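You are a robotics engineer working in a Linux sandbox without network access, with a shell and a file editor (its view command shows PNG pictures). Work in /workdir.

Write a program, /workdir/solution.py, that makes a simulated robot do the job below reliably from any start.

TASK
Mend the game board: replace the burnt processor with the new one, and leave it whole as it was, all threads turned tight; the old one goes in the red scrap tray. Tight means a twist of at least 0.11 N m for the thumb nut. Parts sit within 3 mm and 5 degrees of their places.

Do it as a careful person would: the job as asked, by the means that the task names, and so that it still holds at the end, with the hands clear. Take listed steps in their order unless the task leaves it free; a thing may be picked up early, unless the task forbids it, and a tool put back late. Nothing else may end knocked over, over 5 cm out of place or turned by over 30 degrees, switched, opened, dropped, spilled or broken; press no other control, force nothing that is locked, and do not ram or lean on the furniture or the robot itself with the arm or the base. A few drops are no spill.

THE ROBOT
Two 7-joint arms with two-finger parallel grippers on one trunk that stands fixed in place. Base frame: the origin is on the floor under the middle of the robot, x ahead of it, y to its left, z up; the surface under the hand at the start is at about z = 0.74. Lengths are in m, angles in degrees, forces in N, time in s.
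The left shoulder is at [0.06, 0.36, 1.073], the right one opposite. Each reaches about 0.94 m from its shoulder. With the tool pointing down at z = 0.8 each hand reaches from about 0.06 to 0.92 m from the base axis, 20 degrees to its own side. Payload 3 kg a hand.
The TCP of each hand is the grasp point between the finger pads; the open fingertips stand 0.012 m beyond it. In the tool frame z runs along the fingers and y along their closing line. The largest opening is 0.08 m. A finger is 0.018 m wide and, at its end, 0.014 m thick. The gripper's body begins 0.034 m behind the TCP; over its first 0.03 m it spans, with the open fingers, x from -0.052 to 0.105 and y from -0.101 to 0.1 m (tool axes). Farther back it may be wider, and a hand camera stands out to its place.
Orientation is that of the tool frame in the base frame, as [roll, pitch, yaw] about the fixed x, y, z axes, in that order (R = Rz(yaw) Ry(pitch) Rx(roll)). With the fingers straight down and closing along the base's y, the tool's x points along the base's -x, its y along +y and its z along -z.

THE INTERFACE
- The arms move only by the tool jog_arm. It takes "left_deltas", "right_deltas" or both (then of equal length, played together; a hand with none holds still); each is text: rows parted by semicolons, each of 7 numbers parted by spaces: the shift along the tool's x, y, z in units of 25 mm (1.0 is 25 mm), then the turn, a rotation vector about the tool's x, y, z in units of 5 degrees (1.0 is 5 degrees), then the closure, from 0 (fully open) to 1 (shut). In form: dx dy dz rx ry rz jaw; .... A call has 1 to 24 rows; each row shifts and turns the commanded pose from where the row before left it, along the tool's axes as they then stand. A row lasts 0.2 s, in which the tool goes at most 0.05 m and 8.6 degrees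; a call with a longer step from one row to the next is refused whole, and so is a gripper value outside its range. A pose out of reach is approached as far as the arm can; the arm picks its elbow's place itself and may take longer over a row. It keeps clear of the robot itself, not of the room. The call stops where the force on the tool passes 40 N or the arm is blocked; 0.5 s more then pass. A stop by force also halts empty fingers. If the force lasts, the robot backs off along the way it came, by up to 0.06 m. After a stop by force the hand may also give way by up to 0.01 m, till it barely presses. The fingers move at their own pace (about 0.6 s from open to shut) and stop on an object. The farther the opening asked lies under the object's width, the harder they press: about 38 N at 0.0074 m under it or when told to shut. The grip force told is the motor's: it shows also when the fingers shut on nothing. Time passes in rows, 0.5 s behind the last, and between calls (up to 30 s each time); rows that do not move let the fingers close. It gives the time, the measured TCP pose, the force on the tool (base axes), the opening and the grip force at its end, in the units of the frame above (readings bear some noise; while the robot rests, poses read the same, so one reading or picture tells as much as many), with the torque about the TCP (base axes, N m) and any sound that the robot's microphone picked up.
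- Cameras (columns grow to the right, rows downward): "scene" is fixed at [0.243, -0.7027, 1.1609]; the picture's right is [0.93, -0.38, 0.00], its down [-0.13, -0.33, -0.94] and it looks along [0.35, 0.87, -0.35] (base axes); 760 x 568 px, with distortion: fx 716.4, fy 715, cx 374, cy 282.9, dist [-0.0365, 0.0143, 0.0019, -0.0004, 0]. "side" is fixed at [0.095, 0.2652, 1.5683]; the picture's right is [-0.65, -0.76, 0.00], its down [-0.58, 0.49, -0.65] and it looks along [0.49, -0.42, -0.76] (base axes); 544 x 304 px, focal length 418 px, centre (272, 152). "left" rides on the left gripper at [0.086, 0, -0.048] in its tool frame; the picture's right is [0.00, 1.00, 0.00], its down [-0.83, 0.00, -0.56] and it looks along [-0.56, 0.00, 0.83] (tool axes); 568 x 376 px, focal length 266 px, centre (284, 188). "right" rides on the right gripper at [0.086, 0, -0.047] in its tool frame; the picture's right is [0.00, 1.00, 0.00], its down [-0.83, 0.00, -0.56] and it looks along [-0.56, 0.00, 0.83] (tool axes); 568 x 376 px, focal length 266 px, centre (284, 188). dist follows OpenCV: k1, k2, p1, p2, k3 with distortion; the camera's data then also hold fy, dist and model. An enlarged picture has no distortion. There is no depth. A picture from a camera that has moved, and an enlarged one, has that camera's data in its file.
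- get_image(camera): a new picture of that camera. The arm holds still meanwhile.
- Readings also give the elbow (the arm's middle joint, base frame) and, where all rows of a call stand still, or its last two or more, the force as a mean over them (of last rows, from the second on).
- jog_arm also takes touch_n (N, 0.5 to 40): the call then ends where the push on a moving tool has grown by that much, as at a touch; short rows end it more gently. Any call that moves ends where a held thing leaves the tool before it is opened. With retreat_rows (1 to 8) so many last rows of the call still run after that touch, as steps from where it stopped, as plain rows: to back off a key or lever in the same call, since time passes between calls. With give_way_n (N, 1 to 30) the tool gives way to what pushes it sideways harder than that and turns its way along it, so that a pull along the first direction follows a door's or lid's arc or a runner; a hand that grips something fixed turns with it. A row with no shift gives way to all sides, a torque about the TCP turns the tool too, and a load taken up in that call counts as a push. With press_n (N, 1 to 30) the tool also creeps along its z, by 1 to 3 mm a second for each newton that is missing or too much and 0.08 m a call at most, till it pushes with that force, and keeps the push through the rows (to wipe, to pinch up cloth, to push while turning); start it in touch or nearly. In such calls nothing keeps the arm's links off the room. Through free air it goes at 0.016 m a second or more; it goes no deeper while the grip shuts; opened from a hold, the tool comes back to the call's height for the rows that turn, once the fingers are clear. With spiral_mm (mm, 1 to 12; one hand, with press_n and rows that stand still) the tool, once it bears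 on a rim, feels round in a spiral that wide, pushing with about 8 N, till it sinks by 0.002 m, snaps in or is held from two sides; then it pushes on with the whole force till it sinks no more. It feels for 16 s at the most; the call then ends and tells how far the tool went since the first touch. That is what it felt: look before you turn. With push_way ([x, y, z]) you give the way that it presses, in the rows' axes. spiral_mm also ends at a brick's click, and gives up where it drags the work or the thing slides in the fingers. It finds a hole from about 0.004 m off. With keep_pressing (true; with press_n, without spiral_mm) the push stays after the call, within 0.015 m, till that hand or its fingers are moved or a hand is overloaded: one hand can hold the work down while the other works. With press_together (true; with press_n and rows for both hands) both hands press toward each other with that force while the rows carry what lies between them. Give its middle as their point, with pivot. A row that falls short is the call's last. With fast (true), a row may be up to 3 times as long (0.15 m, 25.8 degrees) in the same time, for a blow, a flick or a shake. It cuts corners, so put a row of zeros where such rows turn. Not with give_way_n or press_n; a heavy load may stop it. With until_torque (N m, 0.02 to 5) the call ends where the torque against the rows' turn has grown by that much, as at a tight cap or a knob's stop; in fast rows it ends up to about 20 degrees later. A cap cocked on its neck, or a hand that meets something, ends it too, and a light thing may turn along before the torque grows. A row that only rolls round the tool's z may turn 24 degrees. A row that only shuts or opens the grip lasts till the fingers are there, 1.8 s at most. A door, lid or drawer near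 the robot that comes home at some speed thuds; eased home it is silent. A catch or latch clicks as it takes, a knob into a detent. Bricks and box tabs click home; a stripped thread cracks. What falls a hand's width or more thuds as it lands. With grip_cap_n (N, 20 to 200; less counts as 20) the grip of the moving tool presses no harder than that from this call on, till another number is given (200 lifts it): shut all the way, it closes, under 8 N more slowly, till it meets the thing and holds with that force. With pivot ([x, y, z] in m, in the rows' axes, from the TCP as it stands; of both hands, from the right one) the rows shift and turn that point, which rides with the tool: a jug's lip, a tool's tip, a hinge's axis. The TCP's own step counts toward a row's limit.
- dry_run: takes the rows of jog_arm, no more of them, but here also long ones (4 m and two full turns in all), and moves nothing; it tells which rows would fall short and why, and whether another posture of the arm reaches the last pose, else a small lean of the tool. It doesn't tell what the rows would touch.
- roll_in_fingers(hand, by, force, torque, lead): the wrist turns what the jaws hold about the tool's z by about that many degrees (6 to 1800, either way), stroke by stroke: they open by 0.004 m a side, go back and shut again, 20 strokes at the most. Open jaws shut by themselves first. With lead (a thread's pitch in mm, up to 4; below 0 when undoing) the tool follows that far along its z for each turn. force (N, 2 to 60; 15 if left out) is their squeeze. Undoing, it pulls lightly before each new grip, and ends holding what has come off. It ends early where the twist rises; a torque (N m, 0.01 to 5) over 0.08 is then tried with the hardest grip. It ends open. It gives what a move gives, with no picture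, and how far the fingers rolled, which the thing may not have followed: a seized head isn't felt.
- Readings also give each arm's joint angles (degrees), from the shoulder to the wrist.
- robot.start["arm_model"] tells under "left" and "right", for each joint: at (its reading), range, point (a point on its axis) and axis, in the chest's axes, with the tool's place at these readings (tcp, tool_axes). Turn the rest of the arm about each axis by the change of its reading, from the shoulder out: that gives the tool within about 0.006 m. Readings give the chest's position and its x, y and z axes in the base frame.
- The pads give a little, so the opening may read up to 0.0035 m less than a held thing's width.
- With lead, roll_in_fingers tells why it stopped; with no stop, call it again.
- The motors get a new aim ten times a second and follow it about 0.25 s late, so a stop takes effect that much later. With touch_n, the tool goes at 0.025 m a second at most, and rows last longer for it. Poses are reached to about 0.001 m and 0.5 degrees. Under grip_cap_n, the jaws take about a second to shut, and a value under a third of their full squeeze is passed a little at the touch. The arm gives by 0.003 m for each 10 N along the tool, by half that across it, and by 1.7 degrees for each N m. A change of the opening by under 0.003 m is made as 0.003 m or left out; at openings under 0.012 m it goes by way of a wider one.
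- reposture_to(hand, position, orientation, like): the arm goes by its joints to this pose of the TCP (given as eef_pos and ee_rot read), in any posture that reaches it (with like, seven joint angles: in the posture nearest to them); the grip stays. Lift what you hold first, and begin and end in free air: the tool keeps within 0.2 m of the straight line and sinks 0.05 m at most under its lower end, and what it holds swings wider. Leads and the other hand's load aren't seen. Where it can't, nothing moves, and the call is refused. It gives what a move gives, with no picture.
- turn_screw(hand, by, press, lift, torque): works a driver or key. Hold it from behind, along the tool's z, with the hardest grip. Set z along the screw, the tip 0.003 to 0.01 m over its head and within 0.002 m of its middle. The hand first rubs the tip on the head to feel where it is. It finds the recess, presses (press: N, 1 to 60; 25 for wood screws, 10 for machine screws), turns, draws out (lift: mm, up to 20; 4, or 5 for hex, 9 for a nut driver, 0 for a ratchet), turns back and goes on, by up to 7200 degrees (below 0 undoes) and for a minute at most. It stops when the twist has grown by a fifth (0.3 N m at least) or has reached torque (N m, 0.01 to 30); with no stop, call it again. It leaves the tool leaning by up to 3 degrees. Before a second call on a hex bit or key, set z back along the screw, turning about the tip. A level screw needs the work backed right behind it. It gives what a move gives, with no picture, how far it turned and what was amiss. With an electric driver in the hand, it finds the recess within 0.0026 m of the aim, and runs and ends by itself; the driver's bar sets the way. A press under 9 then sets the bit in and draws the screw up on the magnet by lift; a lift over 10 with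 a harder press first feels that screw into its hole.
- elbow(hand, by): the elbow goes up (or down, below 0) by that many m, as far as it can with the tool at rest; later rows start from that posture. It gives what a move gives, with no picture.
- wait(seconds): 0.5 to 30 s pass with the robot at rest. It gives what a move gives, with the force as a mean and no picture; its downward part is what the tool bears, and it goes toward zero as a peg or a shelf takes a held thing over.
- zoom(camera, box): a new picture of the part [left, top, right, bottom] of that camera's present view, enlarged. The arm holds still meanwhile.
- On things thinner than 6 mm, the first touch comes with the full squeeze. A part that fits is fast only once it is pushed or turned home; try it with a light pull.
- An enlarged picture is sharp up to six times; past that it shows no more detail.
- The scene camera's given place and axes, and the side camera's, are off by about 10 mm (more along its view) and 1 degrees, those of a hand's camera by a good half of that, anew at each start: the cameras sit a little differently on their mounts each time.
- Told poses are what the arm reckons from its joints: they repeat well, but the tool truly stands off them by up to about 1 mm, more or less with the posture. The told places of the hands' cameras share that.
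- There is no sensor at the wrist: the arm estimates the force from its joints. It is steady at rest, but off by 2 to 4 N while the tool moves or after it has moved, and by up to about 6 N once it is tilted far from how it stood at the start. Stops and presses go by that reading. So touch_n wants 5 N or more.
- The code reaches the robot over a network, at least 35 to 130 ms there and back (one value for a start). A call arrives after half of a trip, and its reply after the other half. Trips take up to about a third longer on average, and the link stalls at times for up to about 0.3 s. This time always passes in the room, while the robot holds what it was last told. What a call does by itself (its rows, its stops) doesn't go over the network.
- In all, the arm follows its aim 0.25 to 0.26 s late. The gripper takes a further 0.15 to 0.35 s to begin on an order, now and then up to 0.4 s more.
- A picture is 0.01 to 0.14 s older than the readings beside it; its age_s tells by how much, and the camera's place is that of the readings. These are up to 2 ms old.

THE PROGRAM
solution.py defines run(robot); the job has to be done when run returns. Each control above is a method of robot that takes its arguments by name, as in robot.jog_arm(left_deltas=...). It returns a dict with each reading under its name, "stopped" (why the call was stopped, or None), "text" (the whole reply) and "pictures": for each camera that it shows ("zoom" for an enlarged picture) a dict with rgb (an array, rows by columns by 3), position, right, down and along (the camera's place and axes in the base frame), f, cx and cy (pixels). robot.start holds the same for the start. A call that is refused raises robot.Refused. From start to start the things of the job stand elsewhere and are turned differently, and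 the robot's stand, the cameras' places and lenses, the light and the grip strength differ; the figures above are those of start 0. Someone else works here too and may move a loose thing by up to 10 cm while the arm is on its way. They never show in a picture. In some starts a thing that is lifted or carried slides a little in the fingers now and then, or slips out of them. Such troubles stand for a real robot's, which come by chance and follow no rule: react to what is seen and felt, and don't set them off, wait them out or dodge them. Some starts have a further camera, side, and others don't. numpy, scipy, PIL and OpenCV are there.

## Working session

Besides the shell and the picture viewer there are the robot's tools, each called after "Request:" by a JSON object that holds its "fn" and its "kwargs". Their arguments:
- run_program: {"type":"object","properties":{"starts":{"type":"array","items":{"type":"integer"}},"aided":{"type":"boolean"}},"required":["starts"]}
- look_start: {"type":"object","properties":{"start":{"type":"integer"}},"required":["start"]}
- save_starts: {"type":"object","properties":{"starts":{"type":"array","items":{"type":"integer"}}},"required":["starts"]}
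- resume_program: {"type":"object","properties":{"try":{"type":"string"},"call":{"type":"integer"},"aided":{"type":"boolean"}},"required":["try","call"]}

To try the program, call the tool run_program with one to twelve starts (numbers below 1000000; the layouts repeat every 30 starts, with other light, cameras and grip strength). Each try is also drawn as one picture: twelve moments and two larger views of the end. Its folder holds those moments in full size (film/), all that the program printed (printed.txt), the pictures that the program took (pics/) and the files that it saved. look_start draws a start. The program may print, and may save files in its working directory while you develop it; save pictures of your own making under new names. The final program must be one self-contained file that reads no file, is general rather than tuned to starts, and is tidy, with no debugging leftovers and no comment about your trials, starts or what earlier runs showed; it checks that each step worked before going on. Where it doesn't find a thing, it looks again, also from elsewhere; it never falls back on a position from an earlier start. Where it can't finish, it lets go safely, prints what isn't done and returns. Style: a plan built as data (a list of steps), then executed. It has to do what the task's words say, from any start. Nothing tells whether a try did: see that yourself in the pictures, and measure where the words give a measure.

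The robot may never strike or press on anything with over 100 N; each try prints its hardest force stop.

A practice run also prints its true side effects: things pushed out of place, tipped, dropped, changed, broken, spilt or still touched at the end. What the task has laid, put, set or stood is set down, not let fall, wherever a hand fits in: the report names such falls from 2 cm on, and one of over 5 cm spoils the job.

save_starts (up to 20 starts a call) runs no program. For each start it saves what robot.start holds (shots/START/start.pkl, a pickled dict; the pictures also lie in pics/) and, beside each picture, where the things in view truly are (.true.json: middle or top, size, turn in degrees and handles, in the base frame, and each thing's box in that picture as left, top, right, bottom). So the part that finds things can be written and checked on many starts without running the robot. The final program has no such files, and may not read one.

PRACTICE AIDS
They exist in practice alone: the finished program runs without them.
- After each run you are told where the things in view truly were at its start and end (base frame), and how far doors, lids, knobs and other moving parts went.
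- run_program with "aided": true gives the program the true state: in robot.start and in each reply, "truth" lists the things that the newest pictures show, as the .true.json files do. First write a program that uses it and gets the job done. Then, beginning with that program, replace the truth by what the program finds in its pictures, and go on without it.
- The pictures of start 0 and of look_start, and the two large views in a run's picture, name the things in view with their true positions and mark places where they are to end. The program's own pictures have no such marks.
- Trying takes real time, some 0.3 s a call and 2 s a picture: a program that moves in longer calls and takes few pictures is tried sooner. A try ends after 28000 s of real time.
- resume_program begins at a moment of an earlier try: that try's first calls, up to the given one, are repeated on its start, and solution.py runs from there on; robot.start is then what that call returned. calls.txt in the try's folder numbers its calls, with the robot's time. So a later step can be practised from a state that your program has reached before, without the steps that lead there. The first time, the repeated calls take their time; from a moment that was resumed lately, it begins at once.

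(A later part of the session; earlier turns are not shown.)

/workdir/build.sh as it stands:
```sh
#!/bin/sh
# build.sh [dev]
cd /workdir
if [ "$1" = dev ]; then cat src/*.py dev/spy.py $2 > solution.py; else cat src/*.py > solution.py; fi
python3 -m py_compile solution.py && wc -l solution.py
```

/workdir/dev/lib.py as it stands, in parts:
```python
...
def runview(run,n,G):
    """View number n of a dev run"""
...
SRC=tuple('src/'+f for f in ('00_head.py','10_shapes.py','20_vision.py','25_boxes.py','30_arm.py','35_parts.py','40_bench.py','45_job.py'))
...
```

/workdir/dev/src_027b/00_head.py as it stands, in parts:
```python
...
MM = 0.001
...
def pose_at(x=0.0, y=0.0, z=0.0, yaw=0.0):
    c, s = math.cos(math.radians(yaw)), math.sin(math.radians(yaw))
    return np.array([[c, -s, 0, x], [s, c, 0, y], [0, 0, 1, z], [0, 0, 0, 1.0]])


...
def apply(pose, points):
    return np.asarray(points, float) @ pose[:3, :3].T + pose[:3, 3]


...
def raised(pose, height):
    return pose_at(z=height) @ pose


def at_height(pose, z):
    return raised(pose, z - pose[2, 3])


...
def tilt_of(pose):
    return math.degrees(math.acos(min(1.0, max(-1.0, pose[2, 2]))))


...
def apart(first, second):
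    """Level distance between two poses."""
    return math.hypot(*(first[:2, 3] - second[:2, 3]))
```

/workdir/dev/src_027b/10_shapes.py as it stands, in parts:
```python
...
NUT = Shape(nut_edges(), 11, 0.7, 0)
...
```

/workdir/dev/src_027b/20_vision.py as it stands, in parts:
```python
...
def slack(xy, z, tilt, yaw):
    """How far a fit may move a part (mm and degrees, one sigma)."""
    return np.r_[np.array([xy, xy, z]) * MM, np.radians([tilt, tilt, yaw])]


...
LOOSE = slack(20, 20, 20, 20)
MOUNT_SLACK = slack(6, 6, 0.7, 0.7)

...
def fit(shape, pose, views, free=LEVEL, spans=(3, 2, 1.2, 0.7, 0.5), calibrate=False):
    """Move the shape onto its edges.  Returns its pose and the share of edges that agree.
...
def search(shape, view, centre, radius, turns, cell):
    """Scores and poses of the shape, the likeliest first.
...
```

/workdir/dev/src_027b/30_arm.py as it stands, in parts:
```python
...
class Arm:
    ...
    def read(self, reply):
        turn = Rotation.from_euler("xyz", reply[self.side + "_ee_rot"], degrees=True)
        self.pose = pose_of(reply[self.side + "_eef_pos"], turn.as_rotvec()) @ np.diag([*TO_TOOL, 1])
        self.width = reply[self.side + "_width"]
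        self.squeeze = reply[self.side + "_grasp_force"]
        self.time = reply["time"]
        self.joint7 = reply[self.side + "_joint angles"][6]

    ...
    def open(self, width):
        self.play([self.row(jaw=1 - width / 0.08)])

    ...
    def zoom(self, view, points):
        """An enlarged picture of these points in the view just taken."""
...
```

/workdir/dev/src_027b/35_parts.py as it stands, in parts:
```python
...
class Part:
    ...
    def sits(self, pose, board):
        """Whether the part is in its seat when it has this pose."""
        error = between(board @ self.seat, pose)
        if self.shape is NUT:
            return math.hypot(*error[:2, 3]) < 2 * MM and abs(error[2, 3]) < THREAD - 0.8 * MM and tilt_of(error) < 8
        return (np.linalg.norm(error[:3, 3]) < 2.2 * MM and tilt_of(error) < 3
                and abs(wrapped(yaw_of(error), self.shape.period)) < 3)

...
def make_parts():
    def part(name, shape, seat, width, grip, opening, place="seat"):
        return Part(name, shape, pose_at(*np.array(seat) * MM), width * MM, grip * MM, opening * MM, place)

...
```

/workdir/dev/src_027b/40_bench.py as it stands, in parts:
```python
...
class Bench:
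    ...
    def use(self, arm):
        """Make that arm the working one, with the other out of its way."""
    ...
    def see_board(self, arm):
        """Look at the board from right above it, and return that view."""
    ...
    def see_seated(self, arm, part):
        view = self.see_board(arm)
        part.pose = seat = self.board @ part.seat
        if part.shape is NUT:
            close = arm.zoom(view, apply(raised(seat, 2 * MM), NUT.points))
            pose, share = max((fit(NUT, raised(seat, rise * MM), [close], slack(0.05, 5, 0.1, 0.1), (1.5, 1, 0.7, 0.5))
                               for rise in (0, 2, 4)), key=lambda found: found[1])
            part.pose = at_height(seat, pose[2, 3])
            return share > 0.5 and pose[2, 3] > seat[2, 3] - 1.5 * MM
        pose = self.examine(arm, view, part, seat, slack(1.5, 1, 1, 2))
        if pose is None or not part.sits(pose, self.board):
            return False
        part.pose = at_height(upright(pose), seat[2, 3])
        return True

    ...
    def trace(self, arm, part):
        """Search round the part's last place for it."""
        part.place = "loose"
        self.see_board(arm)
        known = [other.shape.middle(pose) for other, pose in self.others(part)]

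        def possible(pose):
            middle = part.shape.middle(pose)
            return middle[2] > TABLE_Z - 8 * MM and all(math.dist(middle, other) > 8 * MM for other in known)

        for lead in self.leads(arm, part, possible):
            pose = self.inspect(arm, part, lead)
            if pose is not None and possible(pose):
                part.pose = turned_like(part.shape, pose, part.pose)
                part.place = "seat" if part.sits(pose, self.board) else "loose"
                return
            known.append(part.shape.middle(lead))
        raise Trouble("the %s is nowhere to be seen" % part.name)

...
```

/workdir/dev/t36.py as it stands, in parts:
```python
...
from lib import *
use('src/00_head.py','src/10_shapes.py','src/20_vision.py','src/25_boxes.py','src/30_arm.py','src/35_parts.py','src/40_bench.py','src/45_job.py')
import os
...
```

```bash
cd /workdir; for r in 027_start175 028_start175 023_start113; do echo == $r; grep -a "mount \[" runs/$r/log.txt; awk '$1+0<36' runs/$r/log.txt | grep -a "spot_board =>\|fit BOARD \[view[0-9]* view\|TRUTH heat\|\. jog" | sed 's/   */ /g' | cut -c1-150; done
```

```text
== 027_start175
  35.8   23   board (470.5 -111.9 740.0 y57.4 t0.0) mount [-1.96  1.68 -2.96  0.46  0.27  0.27]
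 416.8  223   board (469.7 -112.1 740.0 y58.0 t0.0) mount [-0.23 -1.16 -0.6   0.46  0.21  0.01]
 0.0 0 TRUTH heat sink1 [471, -112, 775] yaw 58 tilt 0
 2.2 1 . jog_ r n8 -> [579.9, -520.6, 999.8] w80.0 g0 F[0.4, -1.3, 1.0] M-0.12 j7 -18 
 4.6 2 . jog_ l n9 -> [379.6, 139.8, 1040.3] w80.0 g0 F[0.1, -0.5, 1.1] M0.10 j7 30 
 5.5 3 . jog_ l n1 -> [379.7, 139.6, 1040.3] w80.0 g0 F[-0.1, -0.4, 0.7] M0.12 j7 30 
 5.5 4 spot_board => (474.0 -113.0 742.9 y57.7 t0.8)
 14.1 5 . jog_ l n16 -> [580.6, 519.1, 1000.0] w80.0 g0 F[-1.7, -1.7, 1.2] M0.07 j7 -18 
 17.9 6 . jog_ r n16 -> [473.8, -112.6, 874.6] w80.0 g0 F[-0.1, -1.1, -0.9] M-0.06 j7 -24 
 18.8 7 . jog_ r n1 -> [473.9, -113.0, 874.9] w80.0 g0 F[-0.1, -1.7, -0.5] M-0.08 j7 -24 
 18.8 8 spot_board => (470.7 -110.1 737.4 y57.5 t0.4)
 21.1 9 . jog_ r n1 -> [474.1, -113.1, 889.9] w80.0 g0 F[-1.0, -0.3, -0.2] M0.00 j7 -24 
 22.7 10 . jog_ r n5 -> [482.9, -118.4, 890.2] w80.0 g0 F[0.6, -0.9, -0.2] M-0.10 j7 67 
 23.6 11 . jog_ r n1 -> [483.4, -117.8, 890.1] w80.0 g0 F[0.5, -1.9, -1.1] M-0.09 j7 67 
 23.6 12 spot_board => (472.5 -112.3 737.0 y57.5 t0.8)
 25.4 13 . jog_ r n2 -> [483.5, -118.1, 929.5] w80.0 g0 F[0.6, -0.3, -0.6] M-0.09 j7 66 
 27.1 14 . jog_ r n5 -> [483.4, -117.8, 929.7] w80.0 g0 F[-0.6, -2.0, 0.6] M-0.09 j7 -20 
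 27.9 15 . jog_ r n1 -> [483.4, -117.8, 929.7] w80.0 g0 F[-0.6, -2.0, 0.5] M-0.08 j7 -20 
 27.9 16 spot_board => (471.6 -110.1 736.7 y57.4 t0.5)
 30.6 17 . jog_ r n6 -> [482.9, -118.3, 889.8] w80.0 g0 F[-1.0, -0.9, 0.6] M-0.10 j7 -103 
 31.4 18 . jog_ r n1 -> [483.1, -118.2, 890.0] w80.0 g0 F[-0.8, -0.7, 0.7] M-0.10 j7 -103 
 31.4 19 spot_board => (468.5 -110.9 737.2 y57.4 t0.9)
 33.3 20 . jog_ r n2 -> [483.4, -118.2, 930.1] w80.0 g0 F[1.5, 0.6, 0.7] M-0.13 j7 -104 
 34.9 21 . jog_ r n5 -> [483.4, -118.0, 930.3] w80.0 g0 F[0.7, -0.3, 0.9] M-0.01 j7 -184 
 35.8 22 . jog_ r n1 -> [483.4, -118.0, 930.3] w80.0 g0 F[0.7, -0.3, 0.9] M-0.01 j7 -184 
 35.8 23 spot_board => (469.1 -113.5 737.7 y57.5 t0.7)
 35.8 23 fit BOARD [view12 view16 view19] (470.5 -111.9 740.0 y57.4 t0.0) => (470.5 -111.9 740.0 y57.4 t0.0) 0.69
== 028_start175
  34.9   20   board (470.5 -111.8 740.0 y57.4 t0.0) mount [-2.93  1.7  -2.95  0.49  0.49  0.38]
 233.3  161   board (469.5 -112.7 740.0 y58.0 t0.0) mount [-0.16 -1.   -0.53  0.52  0.12  0.16]
 0.0 0 TRUTH heat sink1 [471, -112, 775] yaw 58 tilt 0
 2.2 1 . jog_ r n8 -> [579.7, -520.0, 999.6] w80.0 g0 F[0.9, 0.1, 0.3] M-0.09 j7 -18 
 4.7 2 . jog_ l n9 -> [379.7, 140.1, 1040.1] w80.0 g0 F[-0.2, -0.2, 1.6] M0.09 j7 30 
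 5.5 3 . jog_ l n1 -> [380.0, 140.0, 1040.1] w80.0 g0 F[0.1, -0.4, 1.6] M0.08 j7 30 
 5.5 4 spot_board => (473.9 -113.1 742.8 y57.6 t0.8)
 15.0 5 . jog_ l n16 -> [580.2, 519.9, 1000.1] w80.0 g0 F[-1.6, -1.1, 2.4] M0.04 j7 -18 
 18.9 6 . jog_ r n16 -> [473.9, -113.1, 875.5] w80.0 g0 F[0.6, 0.3, 0.3] M-0.04 j7 -24 
 19.7 7 . jog_ r n1 -> [473.9, -113.3, 875.6] w80.0 g0 F[0.5, 0.4, 0.3] M-0.04 j7 -24 
 19.7 8 spot_board => (470.8 -110.2 737.8 y57.4 t0.4)
 23.1 9 . jog_ r n5 -> [483.3, -118.5, 890.4] w80.0 g0 F[1.6, -0.1, -0.9] M-0.08 j7 66 
 23.9 10 . jog_ r n1 -> [483.4, -118.3, 890.5] w80.0 g0 F[1.5, -0.6, -0.5] M-0.06 j7 66 
 23.9 11 spot_board => (472.7 -112.5 736.9 y57.5 t0.9)
 26.7 12 . jog_ r n6 -> [483.1, -118.0, 930.2] w80.0 g0 F[-0.1, -2.3, 0.1] M-0.08 j7 -20 
 27.6 13 . jog_ r n1 -> [483.1, -118.0, 930.0] w80.0 g0 F[-0.6, -2.1, 0.1] M-0.06 j7 -20 
 27.6 14 spot_board => (471.6 -109.9 737.1 y57.4 t0.4)
 30.3 15 . jog_ r n6 -> [483.3, -118.1, 890.2] w80.0 g0 F[-0.9, -0.1, -0.7] M-0.09 j7 -103 
 31.1 16 . jog_ r n1 -> [483.2, -118.1, 889.9] w80.0 g0 F[-1.2, -0.5, -0.9] M-0.09 j7 -103 
 31.1 17 spot_board => (468.3 -111.1 737.1 y57.4 t0.9)
 34.1 18 . jog_ r n6 -> [483.4, -118.0, 930.7] w80.0 g0 F[2.5, -1.8, -1.8] M-0.14 j7 -184 
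 34.9 19 . jog_ r n1 -> [483.3, -117.9, 930.4] w80.0 g0 F[2.9, -1.6, -1.6] M-0.13 j7 -184 
 34.9 20 spot_board => (468.9 -113.3 737.7 y57.5 t0.8)
 34.9 20 fit BOARD [view11 view14 view17] (470.5 -111.9 740.0 y57.4 t0.0) => (470.5 -111.8 740.0 y57.4 t0.0) 0.70
== 023_start113
  31.0   22   board (662.6 123.7 740.0 y-2.7 t0.0) mount [ 1.37 -0.26  3.38 -0.32  0.49  0.27]
 420.6  248   board (662.7 123.6 740.0 y-3.5 t0.0) mount [ 1.51  4.46 -1.15 -0.35  0.14  0.04]
 0.0 0 TRUTH heat sink1 [663, 124, 775] yaw -3 tilt 0
 3.2 1 . jog_ r n13 -> [579.4, -521.4, 1000.1] w80.0 g0 F[0.3, 0.2, 0.6] M-0.17 j7 -18 
 5.0 2 . jog_ l n6 -> [380.0, 140.3, 1040.4] w80.0 g0 F[-1.9, -1.1, -1.1] M-0.02 j7 26 
 5.7 3 . jog_ l n1 -> [380.1, 140.4, 1040.4] w80.0 g0 F[-1.5, -1.1, -0.8] M-0.05 j7 26 
 5.7 4 spot_board => (660.6 122.2 742.0 y-2.9 t0.9)
 12.9 5 . jog_ l n12 -> [660.4, 121.9, 874.8] w80.0 g0 F[-1.1, -1.5, -0.3] M0.10 j7 25 
 13.7 6 . jog_ l n1 -> [660.3, 121.9, 875.0] w80.0 g0 F[-1.2, -1.5, -0.3] M0.10 j7 25 
 13.7 7 spot_board => (659.8 120.7 742.6 y-2.8 t0.6)
 15.9 8 . jog_ l n1 -> [660.2, 122.0, 889.2] w80.0 g0 F[-1.1, 0.4, -1.7] M0.03 j7 25 
 18.3 9 . jog_ l n9 -> [658.7, 105.1, 890.3] w80.0 g0 F[-0.6, -0.9, -0.6] M0.11 j7 68 
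 19.1 10 . jog_ l n1 -> [658.9, 105.5, 890.4] w80.0 g0 F[-0.6, -0.9, -0.6] M0.11 j7 68 
 19.1 11 spot_board => (662.8 119.7 742.0 y-2.7 t0.4)
 20.8 12 . jog_ l n2 -> [659.1, 105.6, 930.4] w80.0 g0 F[-0.6, -0.7, -0.1] M-0.09 j7 67 
 22.4 13 . jog_ l n5 -> [658.8, 105.2, 930.6] w80.0 g0 F[-0.3, -1.6, -0.7] M0.08 j7 -13 
 23.2 14 . jog_ l n1 -> [658.9, 105.3, 930.4] w80.0 g0 F[-0.7, -1.6, -1.0] M0.09 j7 -13 
 23.2 15 spot_board => (657.8 122.9 742.0 y-2.7 t0.9)
 25.8 16 . jog_ l n6 -> [658.6, 105.3, 890.7] w80.0 g0 F[-1.3, -0.7, 0.3] M0.04 j7 -90 
 26.6 17 . jog_ l n1 -> [658.6, 105.4, 890.3] w80.0 g0 F[-0.4, -0.6, 0.3] M0.00 j7 -90 
 26.6 18 spot_board => (661.6 128.0 742.6 y-2.7 t0.4)
 28.5 19 . jog_ l n2 -> [659.1, 106.0, 930.1] w80.0 g0 F[-2.8, -0.3, -1.0] M-0.08 j7 -92 
 30.2 20 . jog_ l n5 -> [659.3, 105.8, 930.0] w80.0 g0 F[0.1, -1.1, -0.9] M-0.12 j7 -166 
 31.0 21 . jog_ l n1 -> [659.2, 105.6, 930.0] w80.0 g0 F[-0.3, -1.2, -1.0] M-0.11 j7 -166 
 31.0 22 spot_board => (667.1 125.5 742.8 y-2.7 t0.9)
 31.0 22 fit BOARD [view11 view15 view18] (662.6 123.8 740.0 y-2.7 t0.0) => (662.6 123.7 740.0 y-2.7 t0.0) 0.74
 33.1 23 . jog_ l n3 -> [658.7, 105.3, 1000.2] w80.0 g0 F[-0.7, -0.2, -0.9] M0.02 j7 -168 
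```

```bash
cd /workdir; python3 - <<'EOF'
p='src/40_bench.py'; s=open(p).read()
old=s[s.index('            close = arm.zoom(view, apply(raised(seat, 2 * MM), NUT.points))'):s.index('            part.pose = at_height(seat, pose[2, 3])')]
new='''            close = arm.zoom(view, apply(raised(seat, 2 * MM), NUT.points))
            x, y, _ = seat[:3, 3] - view.pose[:3, 3]
            facing = pose_at(*seat[:3, 3], math.degrees(math.atan2(y, x)))
            pose, share = max((fit(NUT, raised(facing, rise * MM), [close], UP_OR_ACROSS, (1.5, 1, 0.7, 0.5))
                               for rise in (0, 2, 4)), key=lambda found: found[1])
'''
s=s.replace(old,new)
s=s.replace('''        part.place = "loose"
        self.see_board(arm)
        known =''','''        threaded, part.place = part.shape is NUT and part.place == "seat", "loose"
        self.see_board(arm)
        known =''')
s=s.replace('''                part.place = "seat" if part.sits(pose, self.board) else "loose"
''','''                on_stud = threaded and apart(pose, self.board @ part.seat) < 2.5 * MM and tilt_of(pose) < 8
                part.place = "seat" if on_stud or part.sits(pose, self.board) else "loose"
''')
open(p,'w').write(s)
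p='src/20_vision.py'; s=open(p).read()
s=s.replace('''MOUNT_SLACK =''','''UP_OR_ACROSS = slack(0.6, 5, 0.1, 0.1) * (0.08, 1, 1, 1, 1, 1)
MOUNT_SLACK =''',1)
open(p,'w').write(s)
EOF
cat > dev/t61.py <<'EOF'
exec(open('/workdir/dev/lib.py').read()); use(*SRC)
for run in sys.argv[1:]:
    L=open(f'/workdir/runs/{run}/log.txt').read().splitlines()
    board=None; ctx=''; done=set(); out=[]; neg=[]
    for l in L:
        m=re.search(r' board +\(([-\d.]+) ([-\d.]+) ([-\d.]+) y([-\d.]+)',l)
        if m: b=[float(x) for x in m.groups()]; board=pose_at(b[0]*MM,b[1]*MM,b[2]*MM,b[3])
        m=re.search(r' (see_seated|check_hold|trace|see_standing) \w+ (view\d+ )?<(.*?) (\w+)>',l)
        if m: ctx=(m[1],m[3])
        m=re.search(r'fit (\w+) \[view(\d+)\]',l)
        if m and ctx and ctx[0]=='see_seated' and m[2] not in done and m[1] in('NUT','GUARD'):
            done.add(m[2]); v=runview(run,int(m[2]),globals())
            for name in ([ctx[1]] if m[1]=='NUT' else ['first nut','second nut']):
                seat=board@make_parts()[name].seat
                old=max((fit(NUT, raised(seat, r*MM), [v], slack(0.05, 5, 0.1, 0.1), (1.5, 1, 0.7, 0.5)) for r in (0,2,4)), key=lambda f:f[1])
                x,y,_=seat[:3,3]-v.pose[:3,3]; facing=pose_at(*seat[:3,3],math.degrees(math.atan2(y,x)))
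                new=max((fit(NUT, raised(facing, r*MM), [v], UP_OR_ACROSS, (1.5, 1, 0.7, 0.5)) for r in (0,2,4)), key=lambda f:f[1])
                (out if m[1]=='NUT' else neg).append('%.2f>%.2f(%.1f>%.1f)'%(old[1],new[1],(old[0]-seat)[2,3]*1e3,(new[0]-seat)[2,3]*1e3))
    print(run,' '.join(out[:12]),'\n   NEG',' '.join(neg))
EOF
python3 dev/t61.py 028_start175 023_start113 028_start112 028_start182 023_start110
```

```text
028_start175 0.51>0.96(0.1>-0.0) 0.57>0.98(2.0>2.0) 0.50>0.98(3.6>3.7) 0.51>0.98(3.6>3.6) 0.91>0.96(4.0>4.0) 0.50>0.95(-0.0>-0.1) 0.58>0.96(2.0>2.0) 0.50>0.93(3.6>3.6) 0.59>0.95(3.6>3.5) 0.52>0.99(3.9>3.9) 0.53>0.99(3.9>3.9) 0.55>0.99(3.9>4.0) 
   NEG 0.12>0.11(5.7>5.9) 0.22>0.22(-0.7>-0.7) 0.11>0.09(5.2>4.0) 0.23>0.23(-0.7>-0.7)
023_start113 0.82>0.93(-0.4>-0.4) 0.87>1.00(1.7>1.7) 0.86>0.99(3.9>3.9) 0.88>1.00(-0.1>-0.1) 0.58>0.98(2.1>2.1) 0.99>0.99(3.6>3.6) 0.93>1.00(3.3>3.3) 0.86>1.00(1.3>1.3) 0.83>0.95(-0.2>-0.3) 0.91>1.00(3.7>3.7) 0.97>0.99(1.6>1.6) 1.00>0.99(-0.3>-0.3) 
   NEG 0.08>0.10(0.7>4.8) 0.06>0.08(-0.9>-1.0) 0.09>0.09(0.3>0.1) 0.10>0.11(-1.0>-1.1)
028_start112 0.92>0.91(0.6>0.6) 0.96>0.97(2.6>2.6) 0.95>0.97(3.6>3.6) 0.86>0.99(0.1>0.2) 0.92>0.98(2.2>2.2) 0.78>0.99(3.7>3.7) 0.96>0.93(4.7>4.7) 0.95>0.96(2.6>2.7) 0.90>0.92(0.6>0.6) 0.91>0.92(4.4>4.4) 0.93>0.99(2.2>2.2) 0.82>0.95(0.2>0.2) 
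   NEG 0.05>0.05(2.0>1.9) 0.10>0.10(-0.3>-0.3) 0.08>0.08(2.0>2.0) 0.09>0.09(-0.3>-0.2)
028_start182 0.95>1.00(-0.1>-0.1) 0.93>0.99(2.1>2.1) 0.97>0.99(3.6>3.5) 0.92>1.00(0.0>0.0) 0.93>0.99(2.1>2.1) 0.91>1.00(3.6>3.6) 0.89>0.98(3.9>3.9) 0.92>0.99(1.6>1.6) 0.98>1.00(0.6>0.6) 1.00>1.00(3.7>3.7) 1.00>1.00(1.6>1.6) 0.99>1.00(-0.4>-0.4) 
   NEG 0.11>0.18(1.3>5.6) 0.16>0.14(-0.8>-0.7) 0.10>0.16(2.3>3.2) 0.16>0.16(-0.6>-0.6)
023_start110 0.92>0.99(0.1>0.1) 0.91>0.99(2.1>2.1) 0.92>0.98(3.6>3.6) 0.87>0.99(0.1>0.1) 0.91>0.99(2.0>2.1) 0.87>0.97(3.7>3.7) 0.90>0.98(4.2>4.2) 0.96>0.99(2.1>2.1) 0.98>1.00(-0.1>-0.1) 0.91>0.97(4.2>4.2) 0.95>1.00(2.0>2.0) 0.87>0.98(0.1>0.1) 
   NEG 0.10>0.10(0.3>0.4) 0.15>0.13(-1.1>-1.0) 0.09>0.09(0.2>5.0) 0.12>0.15(-1.2>-1.2)
```

```bash
cd /workdir; ./build.sh; awk 'length>120 {print FILENAME": "FNR}' solution.py; python3 -m pyflakes solution.py 2>&1 | head; grep -n "truth\|debug\|TODO\|open(\|pickle" solution.py | grep -v "arm.open\|giver.open\|def open"; python3 - <<'EOF'
import ast,re
s=open('/workdir/solution.py').read(); t=ast.parse(s)
names=set()
for n in ast.walk(t):
    if isinstance(n,(ast.FunctionDef,ast.ClassDef)): names.add(n.name)
for n in t.body:
    if isinstance(n,ast.Assign):
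        for x in ast.walk(n.targets[0]):
            if isinstance(x,ast.Name): names.add(x.id)
print([n for n in names if len(re.findall(r'\b%s\b'%re.escape(n),s))<2])
EOF
rm -rf dev/src_029; cp -r src dev/src_029; md5sum solution.py
```

```text
1715 solution.py
python3.13: No module named pyflakes
[]
43ca4f202df7b99ab6feed021ecc9aff  solution.py
```

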